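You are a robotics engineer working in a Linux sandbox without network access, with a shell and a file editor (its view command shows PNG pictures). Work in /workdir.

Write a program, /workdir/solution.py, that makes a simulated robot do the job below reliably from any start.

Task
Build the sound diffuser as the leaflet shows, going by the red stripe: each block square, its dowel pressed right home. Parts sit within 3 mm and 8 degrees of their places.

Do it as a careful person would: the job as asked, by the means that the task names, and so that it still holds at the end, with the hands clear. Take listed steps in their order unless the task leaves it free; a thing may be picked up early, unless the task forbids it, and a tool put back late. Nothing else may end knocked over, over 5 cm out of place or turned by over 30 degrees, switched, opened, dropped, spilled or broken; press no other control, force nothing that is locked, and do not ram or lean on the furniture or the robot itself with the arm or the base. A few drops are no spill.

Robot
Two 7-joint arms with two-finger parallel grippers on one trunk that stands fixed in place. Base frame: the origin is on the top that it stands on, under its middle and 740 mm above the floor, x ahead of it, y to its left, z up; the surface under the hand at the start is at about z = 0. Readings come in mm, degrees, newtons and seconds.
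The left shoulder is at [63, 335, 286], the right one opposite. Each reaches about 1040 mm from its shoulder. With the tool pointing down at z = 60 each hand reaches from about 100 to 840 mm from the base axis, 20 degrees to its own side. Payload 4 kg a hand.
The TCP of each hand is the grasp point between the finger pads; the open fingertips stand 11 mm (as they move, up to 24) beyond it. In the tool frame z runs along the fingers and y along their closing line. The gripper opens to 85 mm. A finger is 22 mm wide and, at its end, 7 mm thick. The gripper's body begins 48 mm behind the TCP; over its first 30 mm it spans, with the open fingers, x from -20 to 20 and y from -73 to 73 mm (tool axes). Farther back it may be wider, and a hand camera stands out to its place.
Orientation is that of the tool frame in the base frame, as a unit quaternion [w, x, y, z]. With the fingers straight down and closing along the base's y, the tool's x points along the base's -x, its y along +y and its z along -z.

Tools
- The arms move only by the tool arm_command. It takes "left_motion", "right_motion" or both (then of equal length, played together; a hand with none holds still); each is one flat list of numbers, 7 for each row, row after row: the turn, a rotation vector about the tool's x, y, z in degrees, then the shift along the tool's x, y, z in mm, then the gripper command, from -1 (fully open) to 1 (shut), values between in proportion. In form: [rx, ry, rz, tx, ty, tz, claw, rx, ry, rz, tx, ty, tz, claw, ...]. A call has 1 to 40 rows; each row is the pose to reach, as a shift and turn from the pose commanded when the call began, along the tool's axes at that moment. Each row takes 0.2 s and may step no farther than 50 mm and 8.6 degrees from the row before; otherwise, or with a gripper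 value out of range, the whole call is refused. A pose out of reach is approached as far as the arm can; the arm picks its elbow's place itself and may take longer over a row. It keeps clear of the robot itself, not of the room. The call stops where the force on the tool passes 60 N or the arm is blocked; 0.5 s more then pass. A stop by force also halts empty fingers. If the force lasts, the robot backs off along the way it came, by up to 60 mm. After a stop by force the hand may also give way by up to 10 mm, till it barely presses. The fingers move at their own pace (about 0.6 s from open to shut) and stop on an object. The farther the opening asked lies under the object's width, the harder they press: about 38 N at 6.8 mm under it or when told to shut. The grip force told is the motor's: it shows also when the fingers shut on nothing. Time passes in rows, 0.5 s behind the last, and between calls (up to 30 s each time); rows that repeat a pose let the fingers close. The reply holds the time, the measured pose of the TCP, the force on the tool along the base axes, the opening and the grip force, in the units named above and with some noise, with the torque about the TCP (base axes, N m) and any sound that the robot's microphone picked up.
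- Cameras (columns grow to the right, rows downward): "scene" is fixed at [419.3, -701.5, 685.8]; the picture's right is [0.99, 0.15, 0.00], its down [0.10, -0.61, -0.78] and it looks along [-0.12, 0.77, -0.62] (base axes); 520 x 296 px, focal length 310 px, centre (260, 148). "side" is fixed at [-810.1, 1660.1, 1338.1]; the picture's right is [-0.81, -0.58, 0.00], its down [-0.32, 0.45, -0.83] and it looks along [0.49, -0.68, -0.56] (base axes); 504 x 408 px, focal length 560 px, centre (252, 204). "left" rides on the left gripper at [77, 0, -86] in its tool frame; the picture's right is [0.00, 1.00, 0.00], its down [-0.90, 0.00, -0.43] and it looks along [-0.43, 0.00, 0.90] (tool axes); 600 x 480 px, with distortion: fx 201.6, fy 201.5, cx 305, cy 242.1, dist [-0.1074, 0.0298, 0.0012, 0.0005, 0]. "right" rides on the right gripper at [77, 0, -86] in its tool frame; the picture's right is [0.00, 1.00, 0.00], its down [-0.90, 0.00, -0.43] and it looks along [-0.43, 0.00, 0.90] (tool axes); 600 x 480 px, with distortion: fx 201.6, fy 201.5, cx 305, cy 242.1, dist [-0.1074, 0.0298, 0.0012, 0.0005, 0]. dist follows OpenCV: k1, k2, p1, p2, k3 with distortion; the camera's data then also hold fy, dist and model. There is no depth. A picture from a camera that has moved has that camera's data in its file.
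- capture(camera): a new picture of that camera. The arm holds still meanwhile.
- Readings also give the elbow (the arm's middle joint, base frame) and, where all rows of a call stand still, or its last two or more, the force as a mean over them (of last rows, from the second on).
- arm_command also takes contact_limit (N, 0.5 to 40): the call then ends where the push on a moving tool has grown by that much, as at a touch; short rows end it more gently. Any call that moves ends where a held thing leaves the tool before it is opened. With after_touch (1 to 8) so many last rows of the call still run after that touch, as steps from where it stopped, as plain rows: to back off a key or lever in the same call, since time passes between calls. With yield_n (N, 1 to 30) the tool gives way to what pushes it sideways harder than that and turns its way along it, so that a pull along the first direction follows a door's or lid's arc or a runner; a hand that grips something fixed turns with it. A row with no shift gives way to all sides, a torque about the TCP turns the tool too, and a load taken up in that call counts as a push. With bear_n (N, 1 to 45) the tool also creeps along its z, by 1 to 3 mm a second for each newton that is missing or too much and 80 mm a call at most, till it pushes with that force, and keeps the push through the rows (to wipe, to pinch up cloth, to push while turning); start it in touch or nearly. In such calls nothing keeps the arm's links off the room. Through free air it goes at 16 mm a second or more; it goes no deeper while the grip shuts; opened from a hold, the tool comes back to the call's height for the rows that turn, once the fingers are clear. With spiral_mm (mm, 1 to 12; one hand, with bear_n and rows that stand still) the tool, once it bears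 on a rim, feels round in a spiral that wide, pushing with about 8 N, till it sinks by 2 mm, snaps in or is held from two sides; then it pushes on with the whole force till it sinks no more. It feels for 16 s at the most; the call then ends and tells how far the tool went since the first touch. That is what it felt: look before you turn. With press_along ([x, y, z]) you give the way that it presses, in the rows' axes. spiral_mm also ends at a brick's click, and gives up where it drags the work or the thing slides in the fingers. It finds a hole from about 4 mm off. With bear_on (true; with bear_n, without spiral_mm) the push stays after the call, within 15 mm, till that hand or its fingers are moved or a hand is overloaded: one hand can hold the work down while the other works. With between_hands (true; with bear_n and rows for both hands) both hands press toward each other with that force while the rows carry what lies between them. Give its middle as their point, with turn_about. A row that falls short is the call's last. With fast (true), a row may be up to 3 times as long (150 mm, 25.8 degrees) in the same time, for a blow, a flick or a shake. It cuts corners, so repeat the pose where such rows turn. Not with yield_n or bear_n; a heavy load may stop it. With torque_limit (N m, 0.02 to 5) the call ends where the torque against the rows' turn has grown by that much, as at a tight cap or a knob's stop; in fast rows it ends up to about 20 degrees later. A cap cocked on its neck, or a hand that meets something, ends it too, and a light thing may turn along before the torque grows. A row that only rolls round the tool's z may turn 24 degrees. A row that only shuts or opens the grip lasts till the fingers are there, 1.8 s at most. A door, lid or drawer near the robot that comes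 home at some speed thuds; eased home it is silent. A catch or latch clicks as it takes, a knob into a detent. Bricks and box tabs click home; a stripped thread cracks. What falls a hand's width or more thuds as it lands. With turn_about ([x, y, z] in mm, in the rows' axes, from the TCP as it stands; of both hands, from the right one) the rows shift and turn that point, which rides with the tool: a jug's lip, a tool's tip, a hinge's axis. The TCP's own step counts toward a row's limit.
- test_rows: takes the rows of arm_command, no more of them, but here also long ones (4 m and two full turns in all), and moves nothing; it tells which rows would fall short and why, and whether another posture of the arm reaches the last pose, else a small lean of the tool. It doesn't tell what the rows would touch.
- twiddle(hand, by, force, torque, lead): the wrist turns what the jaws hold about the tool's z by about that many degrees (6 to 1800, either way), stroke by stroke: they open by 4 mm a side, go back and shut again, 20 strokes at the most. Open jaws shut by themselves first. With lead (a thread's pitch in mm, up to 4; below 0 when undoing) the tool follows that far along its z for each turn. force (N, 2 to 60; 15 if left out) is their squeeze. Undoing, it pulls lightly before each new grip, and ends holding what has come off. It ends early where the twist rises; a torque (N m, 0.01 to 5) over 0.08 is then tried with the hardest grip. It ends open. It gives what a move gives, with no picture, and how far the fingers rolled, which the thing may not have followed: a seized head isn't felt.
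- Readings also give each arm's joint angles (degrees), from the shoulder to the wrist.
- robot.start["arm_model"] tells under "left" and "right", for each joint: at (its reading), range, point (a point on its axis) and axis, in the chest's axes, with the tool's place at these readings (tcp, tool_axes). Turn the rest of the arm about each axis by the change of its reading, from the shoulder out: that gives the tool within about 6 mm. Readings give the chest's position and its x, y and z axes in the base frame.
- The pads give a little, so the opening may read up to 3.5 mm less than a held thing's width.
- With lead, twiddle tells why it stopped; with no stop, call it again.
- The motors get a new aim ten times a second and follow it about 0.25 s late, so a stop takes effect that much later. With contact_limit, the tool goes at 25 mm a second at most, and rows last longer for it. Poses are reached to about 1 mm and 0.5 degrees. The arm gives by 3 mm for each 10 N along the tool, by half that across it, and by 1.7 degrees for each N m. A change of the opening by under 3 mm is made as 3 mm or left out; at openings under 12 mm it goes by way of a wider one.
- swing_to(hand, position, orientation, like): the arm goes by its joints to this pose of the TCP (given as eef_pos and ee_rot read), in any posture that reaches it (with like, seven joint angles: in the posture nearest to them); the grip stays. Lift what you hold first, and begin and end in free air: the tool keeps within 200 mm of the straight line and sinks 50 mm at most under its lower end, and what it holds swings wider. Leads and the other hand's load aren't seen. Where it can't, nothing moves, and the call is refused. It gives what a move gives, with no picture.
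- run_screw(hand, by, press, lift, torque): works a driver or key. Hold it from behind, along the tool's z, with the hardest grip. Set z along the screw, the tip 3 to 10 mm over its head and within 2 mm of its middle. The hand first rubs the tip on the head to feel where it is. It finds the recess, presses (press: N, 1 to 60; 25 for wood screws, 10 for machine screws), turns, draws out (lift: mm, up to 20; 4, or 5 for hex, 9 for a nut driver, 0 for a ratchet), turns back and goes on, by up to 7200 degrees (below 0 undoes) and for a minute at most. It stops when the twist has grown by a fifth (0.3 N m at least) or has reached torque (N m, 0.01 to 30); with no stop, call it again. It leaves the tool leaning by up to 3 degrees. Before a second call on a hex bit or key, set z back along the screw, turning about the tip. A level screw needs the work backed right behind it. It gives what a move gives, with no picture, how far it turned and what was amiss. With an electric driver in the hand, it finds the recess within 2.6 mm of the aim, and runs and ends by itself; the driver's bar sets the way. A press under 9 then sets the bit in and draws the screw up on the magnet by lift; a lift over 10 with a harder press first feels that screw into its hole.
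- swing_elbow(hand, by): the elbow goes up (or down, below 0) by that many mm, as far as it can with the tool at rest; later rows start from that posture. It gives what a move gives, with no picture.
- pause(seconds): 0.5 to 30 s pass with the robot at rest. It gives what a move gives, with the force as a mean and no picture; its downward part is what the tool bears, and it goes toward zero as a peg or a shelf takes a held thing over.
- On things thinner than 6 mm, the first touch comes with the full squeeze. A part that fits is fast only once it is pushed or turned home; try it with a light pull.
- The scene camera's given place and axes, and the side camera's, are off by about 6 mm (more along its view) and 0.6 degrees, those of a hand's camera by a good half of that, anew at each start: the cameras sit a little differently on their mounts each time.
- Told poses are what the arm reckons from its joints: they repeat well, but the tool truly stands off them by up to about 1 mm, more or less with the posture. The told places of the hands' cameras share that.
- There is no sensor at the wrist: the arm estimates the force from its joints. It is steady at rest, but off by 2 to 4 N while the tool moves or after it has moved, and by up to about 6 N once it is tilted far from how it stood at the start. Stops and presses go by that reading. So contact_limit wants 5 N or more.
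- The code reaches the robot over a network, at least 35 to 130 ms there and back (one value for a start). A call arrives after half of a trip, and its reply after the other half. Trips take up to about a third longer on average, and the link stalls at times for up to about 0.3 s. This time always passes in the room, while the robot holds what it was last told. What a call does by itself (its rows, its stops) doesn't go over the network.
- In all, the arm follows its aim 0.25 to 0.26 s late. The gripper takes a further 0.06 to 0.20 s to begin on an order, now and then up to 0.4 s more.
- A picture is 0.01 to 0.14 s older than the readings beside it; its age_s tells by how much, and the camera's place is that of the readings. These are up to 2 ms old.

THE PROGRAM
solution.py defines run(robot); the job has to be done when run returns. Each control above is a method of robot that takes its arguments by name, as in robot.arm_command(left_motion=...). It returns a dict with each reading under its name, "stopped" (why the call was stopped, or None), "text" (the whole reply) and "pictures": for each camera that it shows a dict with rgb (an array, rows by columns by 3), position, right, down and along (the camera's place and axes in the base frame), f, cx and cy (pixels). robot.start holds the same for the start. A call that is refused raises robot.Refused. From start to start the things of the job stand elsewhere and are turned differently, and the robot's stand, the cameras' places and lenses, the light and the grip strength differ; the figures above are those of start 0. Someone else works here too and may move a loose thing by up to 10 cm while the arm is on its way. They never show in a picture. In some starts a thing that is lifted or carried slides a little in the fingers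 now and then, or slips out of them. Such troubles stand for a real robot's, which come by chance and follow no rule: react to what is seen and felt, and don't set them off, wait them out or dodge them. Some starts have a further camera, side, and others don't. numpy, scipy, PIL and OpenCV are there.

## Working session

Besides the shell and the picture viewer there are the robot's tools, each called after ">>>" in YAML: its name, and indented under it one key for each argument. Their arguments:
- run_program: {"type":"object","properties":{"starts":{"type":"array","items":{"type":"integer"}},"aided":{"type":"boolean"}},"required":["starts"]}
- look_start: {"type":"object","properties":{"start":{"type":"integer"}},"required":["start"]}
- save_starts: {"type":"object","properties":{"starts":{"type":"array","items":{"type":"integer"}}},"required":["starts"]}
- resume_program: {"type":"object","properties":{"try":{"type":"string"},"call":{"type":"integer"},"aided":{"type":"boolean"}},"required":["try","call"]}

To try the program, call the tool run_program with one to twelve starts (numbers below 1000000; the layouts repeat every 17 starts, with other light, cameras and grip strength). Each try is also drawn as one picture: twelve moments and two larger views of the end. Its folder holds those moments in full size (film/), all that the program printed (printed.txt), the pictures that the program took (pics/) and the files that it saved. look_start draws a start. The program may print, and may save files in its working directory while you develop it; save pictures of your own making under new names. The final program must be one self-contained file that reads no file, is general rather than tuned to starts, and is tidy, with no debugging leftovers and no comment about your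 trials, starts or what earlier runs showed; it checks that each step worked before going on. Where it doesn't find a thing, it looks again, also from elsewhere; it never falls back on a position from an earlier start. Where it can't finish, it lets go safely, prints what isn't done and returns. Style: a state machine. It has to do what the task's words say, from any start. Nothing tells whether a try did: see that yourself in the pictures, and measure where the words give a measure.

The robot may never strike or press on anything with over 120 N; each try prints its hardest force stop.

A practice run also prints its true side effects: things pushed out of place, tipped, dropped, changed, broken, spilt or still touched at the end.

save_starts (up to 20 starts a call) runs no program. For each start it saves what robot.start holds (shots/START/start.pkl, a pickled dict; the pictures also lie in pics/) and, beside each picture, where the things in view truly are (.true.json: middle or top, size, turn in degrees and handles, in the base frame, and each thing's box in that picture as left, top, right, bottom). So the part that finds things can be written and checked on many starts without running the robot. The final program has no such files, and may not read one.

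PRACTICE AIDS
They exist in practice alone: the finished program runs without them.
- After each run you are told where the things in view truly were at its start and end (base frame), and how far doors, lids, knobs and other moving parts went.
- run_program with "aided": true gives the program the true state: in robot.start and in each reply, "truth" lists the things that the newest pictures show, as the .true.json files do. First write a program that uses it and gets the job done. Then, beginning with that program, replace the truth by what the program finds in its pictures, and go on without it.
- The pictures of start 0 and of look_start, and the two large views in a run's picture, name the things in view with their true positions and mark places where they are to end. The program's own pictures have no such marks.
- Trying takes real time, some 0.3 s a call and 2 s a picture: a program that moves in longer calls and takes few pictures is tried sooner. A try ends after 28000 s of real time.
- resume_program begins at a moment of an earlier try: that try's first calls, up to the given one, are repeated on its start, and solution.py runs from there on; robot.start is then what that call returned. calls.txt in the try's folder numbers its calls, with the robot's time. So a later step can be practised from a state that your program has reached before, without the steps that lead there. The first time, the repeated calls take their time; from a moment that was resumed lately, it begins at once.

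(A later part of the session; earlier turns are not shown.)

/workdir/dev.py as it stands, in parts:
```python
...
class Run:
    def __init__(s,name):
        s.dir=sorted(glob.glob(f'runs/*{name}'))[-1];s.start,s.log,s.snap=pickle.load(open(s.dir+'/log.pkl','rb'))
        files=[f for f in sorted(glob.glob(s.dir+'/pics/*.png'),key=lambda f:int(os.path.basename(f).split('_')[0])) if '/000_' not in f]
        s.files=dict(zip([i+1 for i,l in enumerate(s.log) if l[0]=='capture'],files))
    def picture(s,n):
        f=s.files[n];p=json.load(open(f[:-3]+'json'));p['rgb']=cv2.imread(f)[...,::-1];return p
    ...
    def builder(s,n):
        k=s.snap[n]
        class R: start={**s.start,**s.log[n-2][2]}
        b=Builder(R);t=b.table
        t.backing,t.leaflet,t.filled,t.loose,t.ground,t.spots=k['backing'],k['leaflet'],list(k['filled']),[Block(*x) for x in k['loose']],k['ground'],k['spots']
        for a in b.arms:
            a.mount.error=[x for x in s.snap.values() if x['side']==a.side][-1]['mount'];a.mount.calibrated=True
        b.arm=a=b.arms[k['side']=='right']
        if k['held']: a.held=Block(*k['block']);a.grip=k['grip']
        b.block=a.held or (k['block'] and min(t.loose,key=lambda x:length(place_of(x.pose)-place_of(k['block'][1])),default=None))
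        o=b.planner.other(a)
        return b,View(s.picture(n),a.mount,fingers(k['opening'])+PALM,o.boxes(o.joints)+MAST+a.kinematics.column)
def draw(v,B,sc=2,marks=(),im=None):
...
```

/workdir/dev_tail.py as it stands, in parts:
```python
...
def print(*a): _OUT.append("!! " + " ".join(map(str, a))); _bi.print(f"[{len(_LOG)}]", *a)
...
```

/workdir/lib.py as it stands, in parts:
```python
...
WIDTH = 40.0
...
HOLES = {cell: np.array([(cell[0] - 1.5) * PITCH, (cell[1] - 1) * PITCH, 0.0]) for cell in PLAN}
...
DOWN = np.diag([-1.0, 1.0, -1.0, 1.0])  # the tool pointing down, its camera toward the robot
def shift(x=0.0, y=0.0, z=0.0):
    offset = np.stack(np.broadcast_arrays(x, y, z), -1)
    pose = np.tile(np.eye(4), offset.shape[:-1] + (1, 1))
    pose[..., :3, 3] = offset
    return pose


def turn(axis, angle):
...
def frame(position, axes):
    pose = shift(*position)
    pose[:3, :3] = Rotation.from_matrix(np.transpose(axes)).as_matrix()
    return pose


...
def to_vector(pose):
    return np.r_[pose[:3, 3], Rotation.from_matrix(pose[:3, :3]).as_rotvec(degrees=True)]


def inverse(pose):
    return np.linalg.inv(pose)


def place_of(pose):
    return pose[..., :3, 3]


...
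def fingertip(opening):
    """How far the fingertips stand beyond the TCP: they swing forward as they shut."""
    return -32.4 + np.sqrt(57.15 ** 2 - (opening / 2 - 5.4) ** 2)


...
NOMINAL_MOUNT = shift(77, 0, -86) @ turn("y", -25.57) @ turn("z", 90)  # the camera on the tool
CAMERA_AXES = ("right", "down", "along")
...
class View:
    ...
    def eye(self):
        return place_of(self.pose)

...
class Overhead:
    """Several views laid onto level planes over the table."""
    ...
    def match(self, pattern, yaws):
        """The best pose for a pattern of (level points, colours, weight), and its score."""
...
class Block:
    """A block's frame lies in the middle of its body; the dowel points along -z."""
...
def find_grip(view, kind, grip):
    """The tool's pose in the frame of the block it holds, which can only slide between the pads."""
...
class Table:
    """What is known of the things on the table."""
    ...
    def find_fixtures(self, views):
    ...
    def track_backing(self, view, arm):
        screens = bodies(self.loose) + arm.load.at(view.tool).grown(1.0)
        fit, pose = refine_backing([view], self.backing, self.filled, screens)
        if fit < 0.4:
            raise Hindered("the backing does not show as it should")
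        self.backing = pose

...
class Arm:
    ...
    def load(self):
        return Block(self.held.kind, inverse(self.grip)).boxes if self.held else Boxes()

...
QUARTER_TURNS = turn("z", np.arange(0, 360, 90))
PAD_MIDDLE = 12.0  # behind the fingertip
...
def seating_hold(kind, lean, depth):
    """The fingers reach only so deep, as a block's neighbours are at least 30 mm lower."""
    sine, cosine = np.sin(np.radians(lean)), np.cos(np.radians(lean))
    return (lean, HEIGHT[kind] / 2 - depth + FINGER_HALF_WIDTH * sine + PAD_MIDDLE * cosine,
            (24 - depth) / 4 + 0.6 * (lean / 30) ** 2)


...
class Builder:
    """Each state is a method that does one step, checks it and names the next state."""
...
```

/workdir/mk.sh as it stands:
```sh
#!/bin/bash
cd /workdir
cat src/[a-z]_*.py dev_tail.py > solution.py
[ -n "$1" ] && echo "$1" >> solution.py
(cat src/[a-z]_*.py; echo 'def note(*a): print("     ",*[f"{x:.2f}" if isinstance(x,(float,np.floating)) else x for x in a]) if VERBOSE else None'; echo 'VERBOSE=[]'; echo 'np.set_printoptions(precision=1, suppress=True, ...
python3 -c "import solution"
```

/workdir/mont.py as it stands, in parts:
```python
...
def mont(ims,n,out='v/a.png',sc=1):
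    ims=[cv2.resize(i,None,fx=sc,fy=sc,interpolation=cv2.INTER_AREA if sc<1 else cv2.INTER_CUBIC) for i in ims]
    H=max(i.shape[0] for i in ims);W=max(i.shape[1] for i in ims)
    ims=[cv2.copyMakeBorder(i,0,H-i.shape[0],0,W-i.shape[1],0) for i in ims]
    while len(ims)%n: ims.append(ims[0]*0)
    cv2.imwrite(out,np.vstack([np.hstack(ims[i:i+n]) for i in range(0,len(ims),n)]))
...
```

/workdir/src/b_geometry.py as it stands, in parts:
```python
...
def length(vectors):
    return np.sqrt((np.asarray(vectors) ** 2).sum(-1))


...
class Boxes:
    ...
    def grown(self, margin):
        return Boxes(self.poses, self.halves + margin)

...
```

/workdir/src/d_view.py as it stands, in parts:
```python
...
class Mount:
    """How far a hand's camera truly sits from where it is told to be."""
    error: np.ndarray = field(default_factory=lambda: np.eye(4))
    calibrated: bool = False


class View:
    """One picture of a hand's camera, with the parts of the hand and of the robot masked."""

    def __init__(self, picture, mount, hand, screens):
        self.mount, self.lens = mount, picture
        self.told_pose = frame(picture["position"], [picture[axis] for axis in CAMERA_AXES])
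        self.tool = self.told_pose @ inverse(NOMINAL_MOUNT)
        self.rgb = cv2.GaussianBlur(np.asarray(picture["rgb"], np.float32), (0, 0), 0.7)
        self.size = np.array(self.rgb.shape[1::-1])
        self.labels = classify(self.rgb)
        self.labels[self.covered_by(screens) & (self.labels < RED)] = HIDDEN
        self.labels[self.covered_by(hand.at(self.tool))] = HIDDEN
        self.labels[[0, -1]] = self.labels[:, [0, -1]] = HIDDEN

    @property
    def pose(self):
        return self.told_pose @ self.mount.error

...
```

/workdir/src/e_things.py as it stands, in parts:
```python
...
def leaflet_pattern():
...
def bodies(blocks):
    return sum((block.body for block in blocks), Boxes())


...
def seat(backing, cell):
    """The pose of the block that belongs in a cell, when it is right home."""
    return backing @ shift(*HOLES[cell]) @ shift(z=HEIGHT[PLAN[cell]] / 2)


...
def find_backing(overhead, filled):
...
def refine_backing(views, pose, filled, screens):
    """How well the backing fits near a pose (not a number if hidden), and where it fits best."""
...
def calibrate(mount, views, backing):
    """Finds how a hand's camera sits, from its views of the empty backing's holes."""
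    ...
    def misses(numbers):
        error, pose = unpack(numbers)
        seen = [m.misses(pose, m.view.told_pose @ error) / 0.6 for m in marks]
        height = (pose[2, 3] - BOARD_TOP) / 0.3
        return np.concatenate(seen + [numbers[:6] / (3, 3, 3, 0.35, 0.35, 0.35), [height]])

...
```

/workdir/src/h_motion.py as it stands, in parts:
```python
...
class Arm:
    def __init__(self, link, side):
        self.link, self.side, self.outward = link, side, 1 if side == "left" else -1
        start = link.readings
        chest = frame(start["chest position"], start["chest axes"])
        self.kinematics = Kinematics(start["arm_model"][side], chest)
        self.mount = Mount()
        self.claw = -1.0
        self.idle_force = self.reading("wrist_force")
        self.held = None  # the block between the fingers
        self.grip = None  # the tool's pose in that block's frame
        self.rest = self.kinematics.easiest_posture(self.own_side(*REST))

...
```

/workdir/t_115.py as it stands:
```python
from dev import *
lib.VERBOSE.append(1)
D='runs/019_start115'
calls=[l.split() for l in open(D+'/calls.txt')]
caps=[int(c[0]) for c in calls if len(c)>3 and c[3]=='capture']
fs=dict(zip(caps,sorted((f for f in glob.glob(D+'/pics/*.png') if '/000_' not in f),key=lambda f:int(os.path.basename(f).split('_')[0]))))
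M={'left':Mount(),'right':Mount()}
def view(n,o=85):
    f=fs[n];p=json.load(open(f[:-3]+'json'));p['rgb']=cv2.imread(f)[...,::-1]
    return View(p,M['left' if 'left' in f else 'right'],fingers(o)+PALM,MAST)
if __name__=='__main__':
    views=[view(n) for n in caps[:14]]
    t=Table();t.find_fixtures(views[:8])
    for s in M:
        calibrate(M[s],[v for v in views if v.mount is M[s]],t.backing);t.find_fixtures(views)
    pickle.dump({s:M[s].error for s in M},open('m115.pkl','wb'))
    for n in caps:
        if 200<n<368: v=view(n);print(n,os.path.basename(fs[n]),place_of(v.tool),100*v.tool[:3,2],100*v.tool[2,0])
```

```bash
cd /workdir && ls runs/020_start115/pics; cat > t_115b.py <<'E'
from t_115 import *
for s,e in pickle.load(open('m115.pkl','rb')).items(): M[s].error=e
fs[999]=sorted(glob.glob('runs/020_start115/pics/*left.png'))[-1]
v=view(999,40);print('tool',place_of(v.tool))
true=shift(341,40,83.7)@turn('z',-60+90)
g=inverse(true)@v.tool;print('true grip',place_of(g),g[:3,2]*100,g[:3,1]*100)
ims=[]
def show(n,kind,g0):
    v=view(n,40);g=find_grip(v,kind,g0);print(n,place_of(g),np.degrees(np.arctan2(g[0,2],-g[2,2])).round(1))
    im=draw(v,Block(kind,v.tool@inverse(g)).boxes,2,im=np.clip(255*(v.lens['rgb'][...,::-1]/255.)**.6,0,255).astype(np.uint8));ims.append(im[150:750,400:800]);return g
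g0=shift(-5,0,seating_hold('tall',45,24)[1])@turn('y',-45)@DOWN@shift(z=PAD_MIDDLE-fingertip(WIDTH))
print('planned e.g.',place_of(g0),g0[:3,2],g0[:3,1])
if (g0[:3,1]@g[:3,1])<0: print('flip')
g=g0
for n in (354,358,361,999): g=show(n,'tall',g)
g=shift(0,0,seating_hold('long',15,24)[1])@turn('y',-15)@DOWN@shift(z=PAD_MIDDLE-fingertip(WIDTH));print('planned',place_of(g))
for n in (212,218,227,236): g=show(n,'long',g)
mont(ims,4)
E
python3 t_115b.py; cat mont.py
```

```text
414_left.json
414_left.png
415_scene.json
415_scene.png
tool [328.3  31.5 142.4]
true grip [-15.2  -1.   58.7] [ 71.4  -0.1 -70. ] [  1.  100.    0.9]
planned e.g. [-12.7   0.   59.9] [ 0.7  0.  -0.7] [0. 1. 0.]
      grip 35.49 [ 1.9 -0.1  4.7 -0.4 -0.9 -0. ]
354 [-13.7  -0.3  55.4] 44.1
      grip 37.96 [ 1.1  0.1 -0.2 -0.   1.1  0.1]
358 [-15.9  -0.4  55.3] 45.2
      grip 40.23 [0.  0.  0.  0.1 0.1 0. ]
361 [-16.   -0.3  55.3] 45.3
      grip -2.94 [ 2.  -0.  -3.8  0.  -3.  -0.1]
999 [-14.8  -0.3  60. ] 42.2
planned [-2.8  0.  45.9]
      grip 36.60 [ 2.1  0.1  1.5 -0.1  0.5 -0.1]
212 [-5.3 -0.1 44.4] 15.5
      grip 40.61 [-0.5  0.1  0.4 -0.  -0.2 -0.1]
218 [-4.7 -0.3 44. ] 15.2
      grip 41.89 [-4.1  0.1  3.5  0.3  7.9 -0. ]
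227 [-6.1 -0.2 40.1] 23.1
      grip 40.79 [-3.  -0.1  0.5 -0.2  5.9  0.2]
236 [-7.2 -0.2 39. ] 29.0
import cv2,numpy as np,sys
def mont(ims,n,out='v/a.png',sc=1):
    ims=[cv2.resize(i,None,fx=sc,fy=sc,interpolation=cv2.INTER_AREA if sc<1 else cv2.INTER_CUBIC) for i in ims]
    H=max(i.shape[0] for i in ims);W=max(i.shape[1] for i in ims)
    ims=[cv2.copyMakeBorder(i,0,H-i.shape[0],0,W-i.shape[1],0) for i in ims]
    while len(ims)%n: ims.append(ims[0]*0)
    cv2.imwrite(out,np.vstack([np.hstack(ims[i:i+n]) for i in range(0,len(ims),n)]))
if __name__=='__main__':
    mont([cv2.imread(f) for f in sys.argv[3:]],int(sys.argv[1]),sc=float(sys.argv[2]))
```

```bash
cd /workdir && cat > t_mount.py <<'E'
from dev import *
def tm(s,side,p):
    ax=Rotation.from_quat(np.roll(s[side+'_ee_rot'],-1)).as_matrix().T
    m=inverse(frame(s[side+'_eef_pos'],ax))@frame(p['position'],[p[a] for a in CAMERA_AXES])
    return np.r_[place_of(m),to_vector(inverse(NOMINAL_MOUNT)@m)[3:]]
seen={}
for d in sorted(glob.glob('shots/*/start.pkl')):
    s=pickle.load(open(d,'rb'));seen[int(d.split('/')[1])]=[tm(s,k,s['pictures'][k]) for k in ('left','right')]
for d in sorted(glob.glob('runs/01[57]*/log.pkl')):
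    s=pickle.load(open(d,'rb'))[0];n=int(d.split('start')[1].split('/')[0])
    try: seen[n]=[tm(s,k,json.load(open(d[:-7]+f'pics/000_{k}.json'))) for k in ('left','right')]
    except Exception as e: print(n,e)
for n in sorted(seen): print(n,*seen[n])
E
python3 t_mount.py; grep -h 'mount' runs/01[57]*/trace.txt | cut -c1-48 | paste - - ; grep -n 'NOMINAL_MOUNT\|\.tool\b\|View(' src/*.py
```

```text
0 [ 77.3   1.1 -86.5   0.1   0.   -0.1] [ 77.8   0.3 -85.7   0.    0.   -0.1]
1 [ 77.4  -0.6 -86.3   0.    0.    0. ] [ 76.5  -0.7 -85.8   0.    0.1  -0. ]
2 [ 77.5   0.2 -86.3   0.2   0.   -0.1] [ 77.2  -0.7 -85.8   0.2   0.1  -0. ]
3 [ 76.4   0.  -86.    0.1  -0.   -0. ] [ 76.5   0.7 -86.3   0.2  -0.    0. ]
4 [ 76.2   1.  -86.2   0.1  -0.   -0. ] [ 77.3   0.9 -85.8   0.1  -0.   -0. ]
5 [ 77.    0.4 -86.3  -0.   -0.    0. ] [ 77.2   0.1 -86.2   0.   -0.1  -0. ]
6 [ 76.7  -0.7 -86.4   0.1   0.    0. ] [ 76.1  -0.  -86.    0.1   0.1   0. ]
7 [ 76.2   0.2 -86.2   0.    0.1   0.2] [ 76.6   0.7 -85.5  -0.    0.1   0.2]
8 [ 76.9   1.  -86.4   0.1   0.1   0. ] [ 77.6   0.5 -86.    0.2   0.    0. ]
9 [ 77.4   0.6 -86.5   0.   -0.   -0. ] [ 77.6  -0.2 -85.8   0.1   0.   -0. ]
10 [ 77.2  -0.7 -86.4   0.1   0.    0. ] [ 77.2  -0.8 -85.6   0.    0.   -0.1]
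11 [ 77.3  -0.5 -86.2  -0.    0.1   0.1] [ 76.8  -0.6 -85.8   0.    0.    0.1]
12 [ 76.8  -0.9 -86.1   0.1  -0.   -0.1] [ 76.5  -0.1 -86.    0.1   0.    0.1]
13 [ 77.5   0.3 -86.4   0.2   0.   -0. ] [ 77.4  -0.4 -86.    0.1   0.    0. ]
14 [ 77.2  -0.4 -86.4   0.    0.1   0.1] [ 76.3  -0.2 -85.9   0.1   0.1   0. ]
15 [ 77.1  -0.8 -86.4   0.1   0.2  -0. ] [ 76.1   0.  -85.9   0.1   0.1   0. ]
16 [ 74.7  -0.1 -80.4   0.1   0.    0. ] [ 76.   -0.6 -83.9   0.2   0.1  -0.1]
17 [ 76.4   0.5 -86.2   0.1  -0.   -0. ] [ 77.2   0.6 -85.9   0.1   0.   -0. ]
18 [ 77.2  -0.7 -86.4   0.1   0.    0. ] [ 76.5  -0.4 -86.1   0.2   0.    0.1]
19 [ 77.5  -0.4 -86.3   0.1   0.    0. ] [ 76.6  -0.6 -85.7   0.1   0.   -0. ]
21 [ 76.   -0.2 -86.3   0.1   0.1  -0. ] [ 76.3   0.6 -85.7   0.1   0.   -0.1]
22 [ 77.4  -0.1 -86.1   0.1  -0.   -0. ] [ 77.4  -0.2 -85.9   0.1  -0.1   0. ]
24 [ 77.6  -0.3 -86.3   0.1  -0.   -0. ] [ 76.7  -0.5 -85.8   0.   -0.    0.1]
26 [ 77.5  -0.5 -86.3   0.2  -0.    0. ] [ 76.5  -0.9 -85.9   0.2   0.    0. ]
27 [ 77.3  -0.3 -86.3   0.2   0.    0. ] [ 76.5  -0.8 -86.    0.2   0.1  -0. ]
29 [ 77.2  -0.8 -86.3   0.1   0.    0. ] [ 76.1  -0.7 -86.    0.1   0.1   0. ]
30 [ 76.3   0.8 -86.2   0.    0.   -0. ] [ 77.3   0.7 -86.    0.   -0.   -0.1]
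31 [ 76.5  -0.  -86.5   0.   -0.    0. ] [ 77.2   0.7 -86.1   0.   -0.1  -0. ]
34 [ 77.2   0.5 -86.4   0.   -0.1   0. ] [ 77.8  -0.3 -85.8   0.   -0.1  -0.1]
35 [ 76.    0.  -86.3   0.   -0.1  -0. ] [ 76.4   0.5 -85.8   0.   -0.1   0. ]
37 [ 76.6  -0.8 -86.3   0.1  -0.   -0. ] [ 76.2  -0.4 -85.9   0.1   0.1  -0.1]
38 [ 76.3   0.4 -86.1   0.1  -0.1   0.1] [ 77.    0.6 -86.1   0.1  -0.1  -0. ]
39 [ 77.    0.6 -85.9   0.1   0.    0. ] [ 77.5   0.7 -86.    0.2   0.    0. ]
40 [ 77.5   0.  -86.2   0.    0.1  -0.1] [ 76.7  -1.1 -85.8  -0.    0.1  -0.1]
42 [ 77.7   0.5 -86.2   0.1   0.1  -0. ] [ 77.6  -0.2 -85.9   0.1   0.1  -0. ]
43 [ 76.5  -0.8 -86.6   0.   -0.   -0. ] [ 76.1  -0.2 -85.9  -0.1   0.    0. ]
46 [ 76.9   0.5 -86.   -0.   -0.    0. ] [ 77.2   0.1 -86.   -0.   -0.   -0. ]
      mount [-0.7  1.6  2.9 -0.1  0.   0.1 -0.8 	      mount [-3.5 -0.8  2.5  0.   0.   0.1 -0.8 
      mount [ 2.   1.   3.7 -0.2 -0.1 -0.1  0.2 	      mount [-1.3  4.7  1.   0.1 -0.  -0.2 -0.7 
      mount [-0.3 -1.2  3.4  0.3 -0.2 -0.5  1.7 	      mount [-0.2 -2.5  3.6  0.2  0.1  0.1 -0.3 
      mount [ 0.7 -2.9  8.6 -0.1  0.2 -0.3 -2.7 	      mount [-0.8 -2.6 -1.5  0.1 -0.   0.2 -0.6 
      mount [ 1.9  3.5 -2.   0.2 -0.2 -0.   2.6 	      mount [-2.7 -2.1 -3.7  0.2 -0.3  0.4  0.6 
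      mount [ 1.4 -0.2 -5.4  0.2  0.2  0.1 -1.1 	      mount [-1.6 -1.3 -2.7  0.2 -0.4 -0.  -0.4 
      mount [ 1.2  0.5 -1.9 -0.1 -0.3 -0.1  0.2 	      mount [-0.3 -2.3  5.2  0.1 -0.2 -0.1  1.5 
      mount [-1.5 -5.  -5.8  0.2 -0.2 -0.3  1.8 	      mount [ 2.2 -3.2  3.6  0.   0.1  0.  -0.5 
      mount [-3.3 -0.8 -8.3  0.1  0.2  0.3 -0.9 	      mount [ 2.   0.3 -1.7  0.2 -0.1 -0.1  0.9 
      mount [ 2.  -0.8  0.7  0.3  0.   0.3  0.6 	      mount [-0.4  1.7 -5.2  0.2 -0.   0.3 -0.1 
      mount [-0.8 -3.3 -2.7 -0.2 -0.4  0.1  3.  	      mount [-1.1 -0.9 -0.  -0.1 -0.3 -0.2 -1.8 
      mount [-4.7  0.3 -0.4  0.1 -0.2  0.   1.1 	      mount [-2.9  2.2  1.2  0.1  0.2 -0.1  0.4 
      mount [ 1.8  3.5 -2.1  0.2 -0.2 -0.   2.4 	      mount [-2.5 -1.4 -3.6  0.3 -0.3  0.5  0.8 
      mount [ 2.7 -0.3  2.3  0.1 -0.5  0.3  1.2 	      mount [-3.6  1.8 -5.2 -0.3 -0.3 -0.1 -0.6 
      mount [-2.7 -0.1 -4.2  0.2 -0.   0.2  2.4 	      mount [ 2.4  0.4  0.6  0.2 -0.2  0.4 -0.3 
      mount [ 4.9  5.4 -1.8 -0.  -0.   0.1  5.1 	      mount [-3.  -1.  -5.1 -0.1 -0.3 -0.5  0.7 
      mount [-2.2 -1.5  3.7  0.3  0.2  0.1  0.3 	      mount [ 1.3 -0.2 10.4  0.1 -0.2  0.3  1.1 
      mount [ 0.9  2.8  3.4  0.2 -0.3  0.3 -1.1 	      mount [-3.5 -1.4  2.5  0.1  0.1  0.4 -0.3 
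src/c_arm.py:51:        self.tool = chest @ frame(model["tcp"], model["tool_axes"])
src/c_arm.py:53:        self.tool, self.points, self.axes = tool[0], points[0], axes[0]  # at zero angles
src/c_arm.py:57:        self.wrist_length = self.tool[2, 3] - self.points[5, 2]
src/c_arm.py:71:        return pose @ self.tool, np.stack(points, 1), np.stack(axes, 1)
src/c_arm.py:101:                @ (goals[:, None, :3, :3] @ self.tool[:3, :3].T))
src/d_view.py:3:NOMINAL_MOUNT = shift(77, 0, -86) @ turn("y", -25.57) @ turn("z", 90)  # the camera on the tool
src/d_view.py:52:        self.tool = self.told_pose @ inverse(NOMINAL_MOUNT)
src/d_view.py:57:        self.labels[self.covered_by(hand.at(self.tool))] = HIDDEN
src/e_things.py:198:    view = View(view.lens, view.mount, PALM.at(shift(z=-6)), Boxes())
src/e_things.py:199:    block = Block(kind, view.tool @ inverse(grip))
src/e_things.py:200:    pads = fingers(WIDTH - 3).at(view.tool)
src/e_things.py:215:    slid = view.tool @ shift(steps[:, None], 0, steps).reshape(-1, 4, 4) @ pivoted[:, None]
src/e_things.py:216:    guesses = [*view.tool @ pivoted] + [poses[rate(poses).argmax()] for poses in slid]
src/e_things.py:219:    return inverse(pose) @ view.tool
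src/f_table.py:99:        load = arm.load.at(view.tool).grown(2.0)
src/f_table.py:116:        screens = bodies(self.loose) + arm.load.at(view.tool).grown(1.0)
src/h_motion.py:155:        return View(picture, self.mount, hand, screens + self.kinematics.column)
src/i_plan.py:39:    aside = length(place_of(grips.poses @ NOMINAL_MOUNT)[:, :2])
```

>>> save_starts:
  starts: [115,108,170003,34016]

```text
shots/115: start.pkl, pics/000_scene.true.json, pics/000_right.true.json, pics/000_left.true.json, pics/000_side.true.json
shots/108: start.pkl, pics/000_scene.true.json, pics/000_right.true.json, pics/000_left.true.json, pics/000_side.true.json
shots/170003: start.pkl, pics/000_scene.true.json, pics/000_right.true.json, pics/000_left.true.json, pics/000_side.true.json
shots/34016: start.pkl, pics/000_scene.true.json, pics/000_right.true.json, pics/000_left.true.json, pics/000_side.true.json
```

```bash
cd /workdir && python3 t_mount.py | tail -4; cat > t_mount2.py <<'E'
from dev import *
from t_mount import tm
print('-----')
for d in sorted(glob.glob('runs/01[357]*/log.pkl'))+glob.glob('runs/*start16/log.pkl')+glob.glob('runs/*start33/log.pkl'):
    R=Run(d.split('/')[1]);out=[]
    for side in ('left','right'):
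        ms=[tm(R.log[n-2][2],side,json.load(open(f[:-3]+'json'))) for n,f in R.files.items() if side in f]
        out+=[np.mean(ms,0)[:3],np.ptp(ms,axis=0)[:3]]
    print(d.split('/')[1],*out)
print(R.log[min(R.files)-1][2].keys())
E
python3 t_mount2.py | sed -n '/-----/,$p'; cat shots/115/pics/000_left.json shots/16/pics/000_left.json shots/15/pics/000_left.json | tr -d ' \n' | sed 's/}/}\n/g'
```

```text
108 [ 76.9  -0.7 -86.3   0.    0.    0. ] [ 76.1  -0.2 -85.8   0.1   0.    0. ]
115 [ 80.7  -0.4 -84.6   0.1  -0.    0. ] [ 76.7  -0.7 -85.9   0.1  -0.1   0.1]
34016 [ 76.3   0.1 -86.1   0.1   0.    0. ] [ 76.5   0.7 -85.9   0.1   0.    0. ]
170003 [ 77.8   0.  -86.3   0.1  -0.    0. ] [ 77.2  -0.7 -86.    0.1   0.    0.1]
-----
013_start12 [ 77.2   0.  -86.3] [1.2 2.2 0.6] [ 76.8   0.2 -86. ] [2.  1.8 1.3]
013_start15 [ 77.1  -0.1 -86.2] [1.  2.  1.2] [ 76.7   0.4 -85.9] [2.1 1.9 1.2]
013_start16 [ 74.4   0.2 -80.7] [2.  1.5 1.4] [ 75.7   0.3 -83.7] [1.7 2.1 1.4]
013_start20 [ 76.9  -0.3 -86.2] [1.9 1.2 1. ] [ 76.9   0.3 -85.9] [1.9 1.8 1.1]
013_start23 [ 76.5   0.4 -86.3] [1.4 1.6 0.6] [ 77.   -0.3 -85.9] [1.7 1.7 1. ]
013_start25 [ 76.9   0.5 -86.3] [1.7 1.5 0.5] [ 76.5   0.1 -85.8] [1.9 1.8 1. ]
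013_start26 [ 77.1   0.4 -86.3] [1.9 2.2 1.3] [ 76.4   0.2 -85.8] [1.6 2.2 1.4]
013_start28 [ 76.9   0.2 -86.1] [2.  2.1 1.3] [ 76.7  -0.3 -85.9] [1.8 2.  0.8]
013_start29 [ 77.2   0.  -86.2] [1.2 2.2 0.9] [ 76.8   0.3 -85.9] [2.  2.1 1.1]
013_start32 [ 76.4   0.  -86.4] [1.5 2.  1. ] [ 77.1  -0.3 -85.8] [1.4 2.2 0.9]
013_start33 [ 76.9  -0.2 -86.3] [1.7 2.1 0.7] [ 77.   -0.4 -85.9] [1.8 2.1 1.1]
013_start36 [ 76.6  -0.  -86.2] [2.1 2.  0.9] [ 76.7   0.1 -85.8] [1.8 2.  1.2]
015_start21 [ 76.8  -0.5 -86.3] [1.7 1.8 1.4] [ 77.   -0.3 -85.8] [1.7 2.  0.9]
015_start22 [ 76.8   0.4 -86.2] [1.4 1.7 0.7] [ 76.8  -0.3 -85.9] [1.3 1.2 0.5]
015_start24 [ 76.8   0.  -86.2] [1.8 2.  1.5] [ 76.5  -0.  -85.9] [1.3 2.2 1.6]
015_start26 [ 77.3   0.3 -86.3] [1.6 1.7 1.1] [ 76.4   0.3 -85.8] [1.6 2.1 1.9]
015_start27 [ 76.7   0.1 -86.2] [1.5 1.7 1.2] [ 76.5   0.  -85.9] [2.  1.8 1.4]
015_start29 [ 77.   -0.3 -86.2] [1.6 2.3 1. ] [ 76.9   0.3 -86. ] [1.8 1.6 1.8]
015_start30 [ 76.3   0.  -86.3] [1.8 2.2 1.4] [ 77.2  -0.1 -85.9] [1.9 2.1 1. ]
015_start31 [ 76.5   0.  -86.2] [0.9 1.5 0.8] [ 76.9  -0.2 -85.9] [1.1 1.4 1. ]
015_start34 [ 76.5   0.3 -86.3] [1.6 1.8 1.1] [ 77.    0.1 -85.9] [1.9 2.3 1.8]
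015_start35 [ 76.9  -0.5 -86.2] [1.6 1.  0.8] [ 77.1  -0.1 -85.9] [1.5 1.9 0.8]
015_start43 [ 77.1  -0.3 -86.2] [1.6 1.9 0.7] [ 76.8   0.4 -85.9] [2.2 1.5 1.1]
015_start46 [ 76.7   0.2 -86.3] [1.3 1.5 0.7] [ 76.7  -0.1 -85.8] [1.6 1.9 1.1]
017_start27 [ 76.7   0.  -86.2] [1.8 1.5 0.9] [ 76.6  -0.  -85.9] [1.7 1.7 0.8]
017_start37 [ 77.   -0.4 -86.2] [1.4 1.4 1.1] [ 77.    0.2 -86. ] [1.6 1.7 1.1]
017_start38 [ 76.8  -0.3 -86.4] [1.1 1.2 1.1] [ 76.8  -0.3 -85.9] [1.5 1.6 0.9]
017_start39 [ 77.4  -0.1 -86. ] [1.8 1.8 1.4] [ 77.3   0.  -85.9] [0.9 1.4 0.4]
017_start40 [ 77.2   0.3 -86.4] [1.4 1.5 0.7] [ 76.6  -0.1 -86. ] [1.6 2.1 1. ]
017_start42 [ 77.1   0.5 -86.1] [1.7 1.2 0.7] [ 76.4   0.2 -85.8] [2.3 2.  1.1]
008_start16 [ 74.3   0.4 -80.7] [2.  1.2 0.4] [ 75.8   0.3 -83.7] [1.6 2.5 1.1]
013_start16 [ 74.4   0.2 -80.7] [2.  1.5 1.4] [ 75.7   0.3 -83.7] [1.7 2.1 1.4]
011_start16 [ 74.3   0.4 -80.6] [1.9 1.2 0.4] [ 75.8   0.3 -83.7] [1.8 2.  1.2]
013_start33 [ 76.9  -0.2 -86.3] [1.7 2.1 0.7] [ 77.   -0.4 -85.9] [1.8 2.1 1.1]
dict_keys(['stopped', 'text', 'taken', 'truth'])
{"position":[317.5,229.8,368.8],"right":[0.0004,1.0,-0.0002],"down":[0.9022,-0.0003,0.4314],"along":[0.4314,-0.0004,-0.9022],"f":201.6,"cx":305.0,"cy":242.1,"fy":201.5,"dist":[-0.1074,0.0298,0.0012,0.0005,0],"model":"radial","age_s":0.031}
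{"position":[468.2,16.0,406.9],"right":[-0.0002,1.0,0.0006],"down":[0.9031,-0.0001,0.4293],"along":[0.4293,0.0006,-0.9031],"f":201.6,"cx":305.0,"cy":242.1,"fy":201.5,"dist":[-0.1074,0.0298,0.0012,0.0005,0],"model":"radial","age_s":0.026}
{"position":[465.1,-40.7,414.7],"right":[-0.0013,1.0,0.0027],"down":[0.9025,0.0,0.4307],"along":[0.4307,0.003,-0.9025],"f":201.6,"cx":305.0,"cy":242.1,"fy":201.5,"dist":[-0.1074,0.0298,0.0012,0.0005,0],"model":"radial","age_s":0.05}
```

```bash
cd /workdir && cat > t_mount3.py <<'E'
from dev import *
np.set_printoptions(precision=2,suppress=True,linewidth=200)
for d in sorted(glob.glob('runs/017*/log.pkl'))+glob.glob('runs/013_start16/log.pkl'):
    R=Run(d.split('/')[1])
    for side in ('left','right'):
        A=[];b=[];ang=[]
        for n,f in R.files.items():
            if side not in f: continue
            s=R.log[n-2][2];p=json.load(open(f[:-3]+'json'))
            rot=Rotation.from_quat(np.roll(s[side+'_ee_rot'],-1)).as_matrix()
            A.append(np.c_[rot,np.eye(3)]);b.append(np.array(p['position'])-s[side+'_eef_pos'])
            ang.append(to_vector(inverse(frame(s[side+'_eef_pos'],rot.T)@NOMINAL_MOUNT)@frame(p['position'],[p[a] for a in CAMERA_AXES]))[3:])
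        A=np.concatenate(A);b=np.concatenate(b);x=np.linalg.lstsq(A,b,rcond=None)[0]
        print(d.split('/')[1],side,x,'res',(A@x-b).reshape(-1,3).std(0),'ang',np.mean(ang,0),np.std(ang,0))
E
python3 t_mount3.py
```

```text
017_start27 left [ 76.84  -0.03 -86.11  -0.48  -0.47   0.13] res [0.17 0.17 0.17] ang [ 0.04  0.02 -0.03] [0.1  0.09 0.07]
017_start27 right [ 76.8    0.   -86.11   0.14  -0.65  -0.23] res [0.13 0.15 0.12] ang [ 0.11 -0.01 -0.04] [0.11 0.06 0.07]
017_start37 left [ 76.82  -0.05 -86.03   0.24  -0.53   0.21] res [0.17 0.17 0.19] ang [ 0.1   0.04 -0.01] [0.06 0.05 0.05]
017_start37 right [ 76.79  -0.03 -86.28   0.62  -0.07  -0.35] res [0.18 0.16 0.14] ang [ 0.06  0.01 -0.03] [0.06 0.06 0.05]
017_start38 left [ 76.89  -0.03 -85.99   0.48   0.42   0.22] res [0.18 0.18 0.16] ang [ 0.08 -0.01  0.05] [0.07 0.05 0.04]
017_start38 right [ 76.87   0.02 -86.11  -0.2    0.58  -0.18] res [0.15 0.16 0.16] ang [0.06 0.01 0.07] [0.05 0.05 0.04]
017_start39 left [ 77.4   -0.01 -85.78   0.52   0.61   0.17] res [0.17 0.15 0.18] ang [0.07 0.01 0.01] [0.07 0.07 0.06]
017_start39 right [ 76.9   -0.03 -86.32  -0.29   0.67  -0.42] res [0.15 0.08 0.18] ang [ 0.12 -0.02 -0.02] [0.06 0.07 0.05]
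017_start40 left [ 76.78  -0.06 -86.45  -0.68  -0.31  -0.1 ] res [0.12 0.14 0.14] ang [ 0.08  0.01 -0.12] [0.05 0.04 0.04]
017_start40 right [ 76.83   0.02 -86.24  -0.06  -0.74  -0.33] res [0.13 0.17 0.19] ang [ 0.07  0.07 -0.07] [0.06 0.05 0.04]
017_start42 left [ 76.94   0.02 -85.8   -0.65   0.56   0.35] res [0.1  0.13 0.24] ang [ 0.04  0.09 -0.02] [0.07 0.08 0.05]
017_start42 right [ 76.79  -0.01 -86.05  -0.83  -0.3   -0.22] res [0.17 0.16 0.17] ang [ 0.07 -0.02 -0.09] [0.07 0.08 0.06]
013_start16 left [ 74.09   0.02 -80.34  -0.85  -0.14   0.2 ] res [0.17 0.17 0.16] ang [ 0.09  0.05 -0.  ] [0.07 0.05 0.06]
013_start16 right [ 75.77  -0.01 -83.92  -0.24  -0.72  -0.2 ] res [0.16 0.17 0.17] ang [ 0.07  0.02 -0.04] [0.07 0.05 0.05]
```

```bash
cd /workdir && rm -rf src_018 && cp -r src src_018 && cat ed.py && grep -n 'def apply' -A4 src/b_geometry.py && grep -n 'def frame' -A6 src/b_geometry.py && python3 - <<'E'
from ed import sub
import re
def rep(f,a,b):
    s=open(f).read();assert s.count(a)==1,(f,a,s.count(a));open(f,'w').write(s.replace(a,b))
rep('src/d_view.py','NOMINAL_MOUNT = shift(77, 0, -86) @ turn("y", -25.57) @ turn("z", 90)  # the camera on the tool','NOMINAL_MOUNT = shift(77, 0, -86)  # about where a camera sits on the tool')
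rep('src/d_view.py','''    """How far a hand's camera truly sits from where it is told to be."""
''','''    """Where a hand's camera is told to sit on the tool, and how far it truly sits from there."""
    told: np.ndarray
''')
rep('src/d_view.py','''    """One picture of a hand's camera, with the parts of the hand and of the robot masked."""

    def __init__(self, picture, mount, hand, screens):
        self.mount, self.lens = mount, picture
        self.told_pose = frame(picture["position"], [picture[axis] for axis in CAMERA_AXES])
        self.tool = self.told_pose @ inverse(NOMINAL_MOUNT)
''','''    """One picture of a hand's camera, with the parts of the hand and of the robot masked.

    The camera is placed by the tool's reading, so that seeing and moving share the arm's errors.
    """

    def __init__(self, picture, tool, mount, hand, screens):
        self.lens, self.tool, self.mount = picture, tool, mount
        self.told_pose = frame(place_of(tool @ mount.told), [picture[axis] for axis in CAMERA_AXES])
''')
rep('src/e_things.py','View(view.lens, view.mount,','View(view.lens, view.tool, view.mount,')
rep('src/e_things.py','(3, 3, 3, 0.35, 0.35, 0.35)','(3, 3, 5, 0.35, 0.35, 0.35)')
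rep('src/h_motion.py','self.mount = Mount()','self.mount = Mount(inverse(self.pose) @ shift(*start["pictures"][side]["position"]))')
rep('src/h_motion.py','View(picture, self.mount,','View(picture, self.pose, self.mount,')
rep('dev.py','class R: start={**s.start,**s.log[n-2][2]}\n        b=Builder(R);t=b.table',"class R: start=s.start\n        b=Builder(R);t=b.table;b.link.readings=s.log[n-2][2]")
rep('dev.py',"        files=[f for","        s.start['pictures']={k:json.load(open(f'{s.dir}/pics/000_{k}.json')) for k in ('left','right')}\n        files=[f for")
rep('dev.py','View(s.picture(n),a.mount,','View(s.picture(n),a.pose,a.mount,')
E
./mk.sh; cat > t_lift.py <<'E'
from dev import *
from multiprocessing import Pool
np.set_printoptions(precision=2,suppress=True,linewidth=200)
def one(d):
    R=Run(d);ns=sorted(R.snap);first=[n for n in ns[:14] if R.snap[n]['state']=='survey']
    b,_=R.builder(first[-1]);M={a.side:Mount(a.mount.told) for a in b.arms};vs=[]
    for n in first:
        v=R.builder(n)[1];v.mount=M[R.snap[n]['side']];vs.append(v)
    t=Table();t.find_fixtures(vs[:8])
    for s in M: calibrate(M[s],[v for v in vs if v.mount is M[s]],t.backing);t.find_fixtures(vs)
    assert all(m.calibrated for m in M.values())
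    rows=[];aims=[]
    for n,m in zip(ns,ns[1:]):
        k=R.snap[n]
        if not(k['state']=='align' and R.snap[m]['state']=='check'): continue
        # aim by the new reckoning against the old aim and the place where the hand let go
        b,v=R.builder(n);a=b.arm;v.mount=M[a.side]
        a.grip=find_grip(v,a.held.kind,a.grip);b.table.track_backing(v,a)
        goals=seat(b.table.backing,k['cell'])@QUARTER_TURNS;g=goals[np.argmax((goals[:,:3,0]*k['goal'][:3,0]).sum(1))]
        new=place_of(g@a.grip);old=place_of(R.snap[m]['goal']@R.snap[m]['grip'])
        end=np.array(R.log[m-5][2][a.side+'_eef_pos']);spiral=any('spiral_mm' in l[1] for l in R.log[n:m])
        aims.append(np.r_[new-old,end-old,spiral])
        b,v=R.builder(m);v.mount=M[a.side];t=b.table;sc=bodies(t.loose).grown(1.0)
        f0,p0=refine_backing([v],t.backing,t.filled,sc);told=v.told_pose;h=HOLES[k['cell']];fs=[f0]
        for lift in (10,16):
            if h[1]: e=-np.sign(h[1])*87;T=shift(y=e)@turn('x',np.degrees(lift/(h[1]-e)))@shift(y=-e)
            else: e=-np.sign(h[0])*104;T=shift(e)@turn('y',-np.degrees(lift/(h[0]-e)))@shift(-e)
            for X in (T,shift(z=lift)):
                v.told_pose=p0@inverse(X)@inverse(p0)@told;fs.append(refine_backing([v],p0,t.filled,sc)[0])
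        rows.append(fs)
    return rows,aims
if __name__=='__main__':
    r=Pool(4).map(one,[os.path.basename(d) for d in sorted(glob.glob('runs/01[57]_*'))])
    F=np.concatenate([x[0] for x in r]);A=np.concatenate([x[1] for x in r]);pickle.dump((F,A),open('lift.pkl','wb'))
    print(len(F),np.isnan(F).sum(0));print(np.nanpercentile(F,[0,2,10,50,90,98,100],axis=0))
    d,e=A[:,:2],A[:,3:5];ok=length(e)<4
    print('slope',(d[ok]*e[ok]).sum()/(d[ok]**2).sum(),'median miss old',np.median(length(e)),'new',np.median(length(e-d)),'dz',A[:,2].mean(),A[:,2].std(),'spirals',A[:,6].mean())
E
nproc; time python3 t_lift.py; grep -h -A8 '== insert' runs/01[357]*/trace.txt | grep -E 'rise|== insert' | awk '/insert/{printf "\n";next}{printf "%.1f ",$2}' | awk '$1>8' | sort -k2 -n | tr '\n' '|'
```

```text
def sub(f,a,b):
    import glob
    p=glob.glob('/workdir/src/'+f+'*')[0];s=open(p).read();assert s.count(a)==1,(f,a,s.count(a));open(p,'w').write(s.replace(a,b))
57:def apply(pose, points):
58-    return points @ np.swapaxes(pose[..., :3, :3], -1, -2) + pose[..., None, :3, 3]
59-
60-
61-def length(vectors):
26:def frame(position, axes):
27-    pose = shift(*position)
28-    pose[:3, :3] = Rotation.from_matrix(np.transpose(axes)).as_matrix()
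29-    return pose
30-
31-
32-def from_vector(vector):
2
11.2 -3.9 -3.9 |11.1 -3.5 -3.5 |11.1 -2.9 -2.9 |11.0 -2.6 -2.6 |8.7 -2.6 -2.6 |8.5 -2.3 -2.3 |8.8 -2.3 -2.3 |8.7 -2.1 -2.1 |8.6 -1.9 -1.9 |9.4 -1.8 -1.8 |12.4 -1.5 -1.5 |9.3 -1.5 -1.5 |10.7 -1.2 -1.2 |10.8 -1.1 -1.1 |11.5 -1.1 -1.1 |12.4 -1.1 -1.1 |9.0 -1.1 -1.1 |11.4 -1.0 -1.0 |8.6 -1.0 -1.0 |8.7 -1.0 -1.0 |10.8 -0.9 -0.9 |10.9 -0.9 -0.9 |8.6 -0.9 -0.9 |8.5 -0.8 -0.8 |9.3 -0.8 -0.8 |11.3 -0.7 -0.7 |11.9 -0.7 -0.7 |12.1 -0.7 -0.7 |10.9 -0.6 -0.6 |8.4 -0.6 |8.6 -0.6 -0.6 |10.9 -0.5 -0.5 |11.5 -0.5 -0.5 |11.8 -0.5 -0.5 |11.8 -0.5 -0.5 |8.8 -0.5 -0.5 |9.2 -0.5 -0.5 |11.5 -0.4 -0.4 |11.6 -0.4 -0.4 |12.3 -0.4 -0.4 |8.1 -0.4 |8.2 -0.4 |8.5 -0.4 -0.4 |9.3 -0.3 -0.3 |11.2 -0.2 -0.2 |11.4 -0.2 -0.2 |11.9 -0.2 -0.2 |8.5 -0.2 -0.2 |11.3 -0.1 -0.1 |11.9 -0.1 -0.1 |12.0 -0.1 -0.1 |8.2 -0.1 |9.0 -0.1 -0.1 |11.4 -0.0 -0.0 |11.5 0.0 0.0 |11.5 0.0 0.0 |12.2 -0.0 -0.0 |9.2 0.0 0.0 |9.9 0.0 0.0 |11.6 0.1 0.1 |13.1 0.1 0.1 |13.4 0.1 0.1 |11.4 0.2 0.2 |12.3 0.2 0.2 |8.2 0.2 |9.2 0.2 0.2 |8.6 0.3 0.3 |8.8 0.3 0.3 |11.4 0.4 0.4 |11.9 0.4 0.4 |8.8 0.4 0.4 |8.8 0.4 0.4 |9.6 0.4 0.4 |8.3 0.5 |8.8 0.5 0.5 |8.9 0.5 0.5 |8.9 0.6 0.6 |9.2 0.6 0.6 |8.8 0.7 0.7 |9.3 0.7 0.7 |10.7 0.8 0.8 |9.7 0.9 0.9 |9.1 1.0 1.0 |14.3 1.2 1.2 |14.6 1.2 1.2 |8.3 1.2 |14.3 1.3 1.3 |9.0 1.6 1.6 |8.5 1.9 |9.8 1.9 |14.9 3.3 1.1 |8.7 3.3 -1.0 |9.3 3.3 -0.7 |10.7 4.1 |8.8 4.1 -0.2 |14.0 4.4 0.4 |9.4 7.7 4.0 |multiprocessing.pool.RemoteTraceback: 
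"""
Traceback (most recent call last):
  File "/workdir/t_lift.py", line 10, in one
    for s in M: calibrate(M[s],[v for v in vs if v.mount is M[s]],t.backing);t.find_fixtures(vs)
                ~~~~~~~~~^^^^^^^^^^^^^^^^^^^^^^^^^^^^^^^^^^^^^^^^^^^^^^^^^^^
  File "/workdir/lib.py", line 1051, in calibrate
    marks = [find_holes(view, pose, PLAN, Boxes(), reach) for view in views]
             ~~~~~~~~~~^^^^^^^^^^^^^^^^^^^^^^^^^^^^^^^^^^
  File "/workdir/lib.py", line 990, in find_holes
    rim = apply(pose, hole + rectangle(-6, 6, -6, 6))
  File "/workdir/lib.py", line 117, in apply
    return points @ np.swapaxes(pose[..., :3, :3], -1, -2) + pose[..., None, :3, 3]
                                ~~~~^^^^^^^^^^^^^
TypeError: 'NoneType' object is not subscriptable
"""

The above exception was the direct cause of the following exception:

Traceback (most recent call last):
  File "/workdir/t_lift.py", line 33, in <module>
    r=Pool(4).map(one,[os.path.basename(d) for d in sorted(glob.glob('runs/01[57]_*'))])
TypeError: 'NoneType' object is not subscriptable

real	1m23.416s
user	2m26.200s
sys	0m7.690s
```

```bash
cd /workdir && cat > t_fix.py <<'E'
from dev import *
from multiprocessing import Pool
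def one(d):
    R=Run(d);ns=sorted(R.snap);first=list(itertools.takewhile(lambda n:R.snap[n]['state']=='survey',ns))
    b,_=R.builder(first[-1]);M={a.side:Mount(a.mount.told) for a in b.arms};vs=[]
    for n in first[:8]:
        v=R.builder(n)[1];v.mount=M[R.snap[n]['side']];vs.append(v)
    o=Overhead(vs);L=[];lib.note=lambda *a:L.append(a[-1])
    bk=find_backing(o,[])
    return d,len(first),bk is not None,round(float(L[0]),2),round(float(o.match(leaflet_pattern(),np.arange(-150,-29,2))[1]),2)
if __name__=='__main__':
    for r in Pool(2).map(one,[os.path.basename(d) for d in sorted(glob.glob('runs/01[57]_*'))]): print(*r)
E
python3 t_fix.py; sed -n 300,336p src/e_things.py
```

```text
015_start21 14 True 0.8 0.77
015_start22 14 True 0.72 0.84
015_start24 14 True 0.7 0.85
015_start26 14 True 0.72 0.86
015_start27 14 True 0.55 0.8
015_start29 14 True 0.71 0.76
015_start30 14 True 0.78 0.82
015_start31 14 True 0.73 0.62
015_start34 14 True 0.81 0.83
015_start35 14 True 0.62 0.77
015_start43 14 True 0.74 0.78
015_start46 14 True 0.81 0.76
017_start27 14 True 0.56 0.78
017_start37 14 True 0.73 0.79
017_start38 14 True 0.74 0.78
017_start39 14 True 0.74 0.78
017_start40 14 True 0.79 0.86
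017_start42 14 True 0.85 0.8
    afloat = lowest > BOARD_TOP + WIDTH + 6 and screens.gap_to(block.body) > 6
    return block, 0.0 if afloat else fit * np.nanmean(shares)


# ---------------------------------------------------------------------------------- the backing

def seat(backing, cell):
    """The pose of the block that belongs in a cell, when it is right home."""
    return backing @ shift(*HOLES[cell]) @ shift(z=HEIGHT[PLAN[cell]] / 2)


def seated_blocks(backing, cells):
    return [Block(PLAN[cell], seat(backing, cell)) for cell in cells]


def backing_pattern(filled):
    """The backing's stripe, its rim and the blocks that are in it."""
    x, y, _ = BACKING_HALF - 7
    rim = np.r_[grid((-x, x), np.linspace(-y, y, 9)), grid(np.linspace(-x, x, 9), [y]),
                grid((-80, -60, 60, 80), [STRIPE_Y])]
    pattern = [(grid(np.linspace(-44, 44, 9), [STRIPE_Y]), (RED,), 1.0), (rim, (WOOD,), 1.0)]
    for cell in filled:
        top = HOLES[cell] + grid((-13, 13), (-13, 13), HEIGHT[PLAN[cell]])
        pattern.append((top, (COLOUR[PLAN[cell]],), 0.25))
    return pattern


def find_backing(overhead, filled):
    x, y, _ = BACKING_HALF + 15
    around = np.r_[grid((-x, x), np.linspace(-y, y, 5)), grid(np.linspace(-x, x, 5), (-y, y))]
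    pattern = backing_pattern(filled) + [(around, (PALE,), 0.3)]
    pose, score = overhead.match(placed(pattern, shift(z=BOARD_TOP)), np.arange(0, 360, 3))
    note("rough backing", place_of(pose), yaw_of(pose), score)
    return pose @ shift(z=BOARD_TOP) if score > 0.5 else None


def find_holes(view, pose, cells, screens, reach):
```

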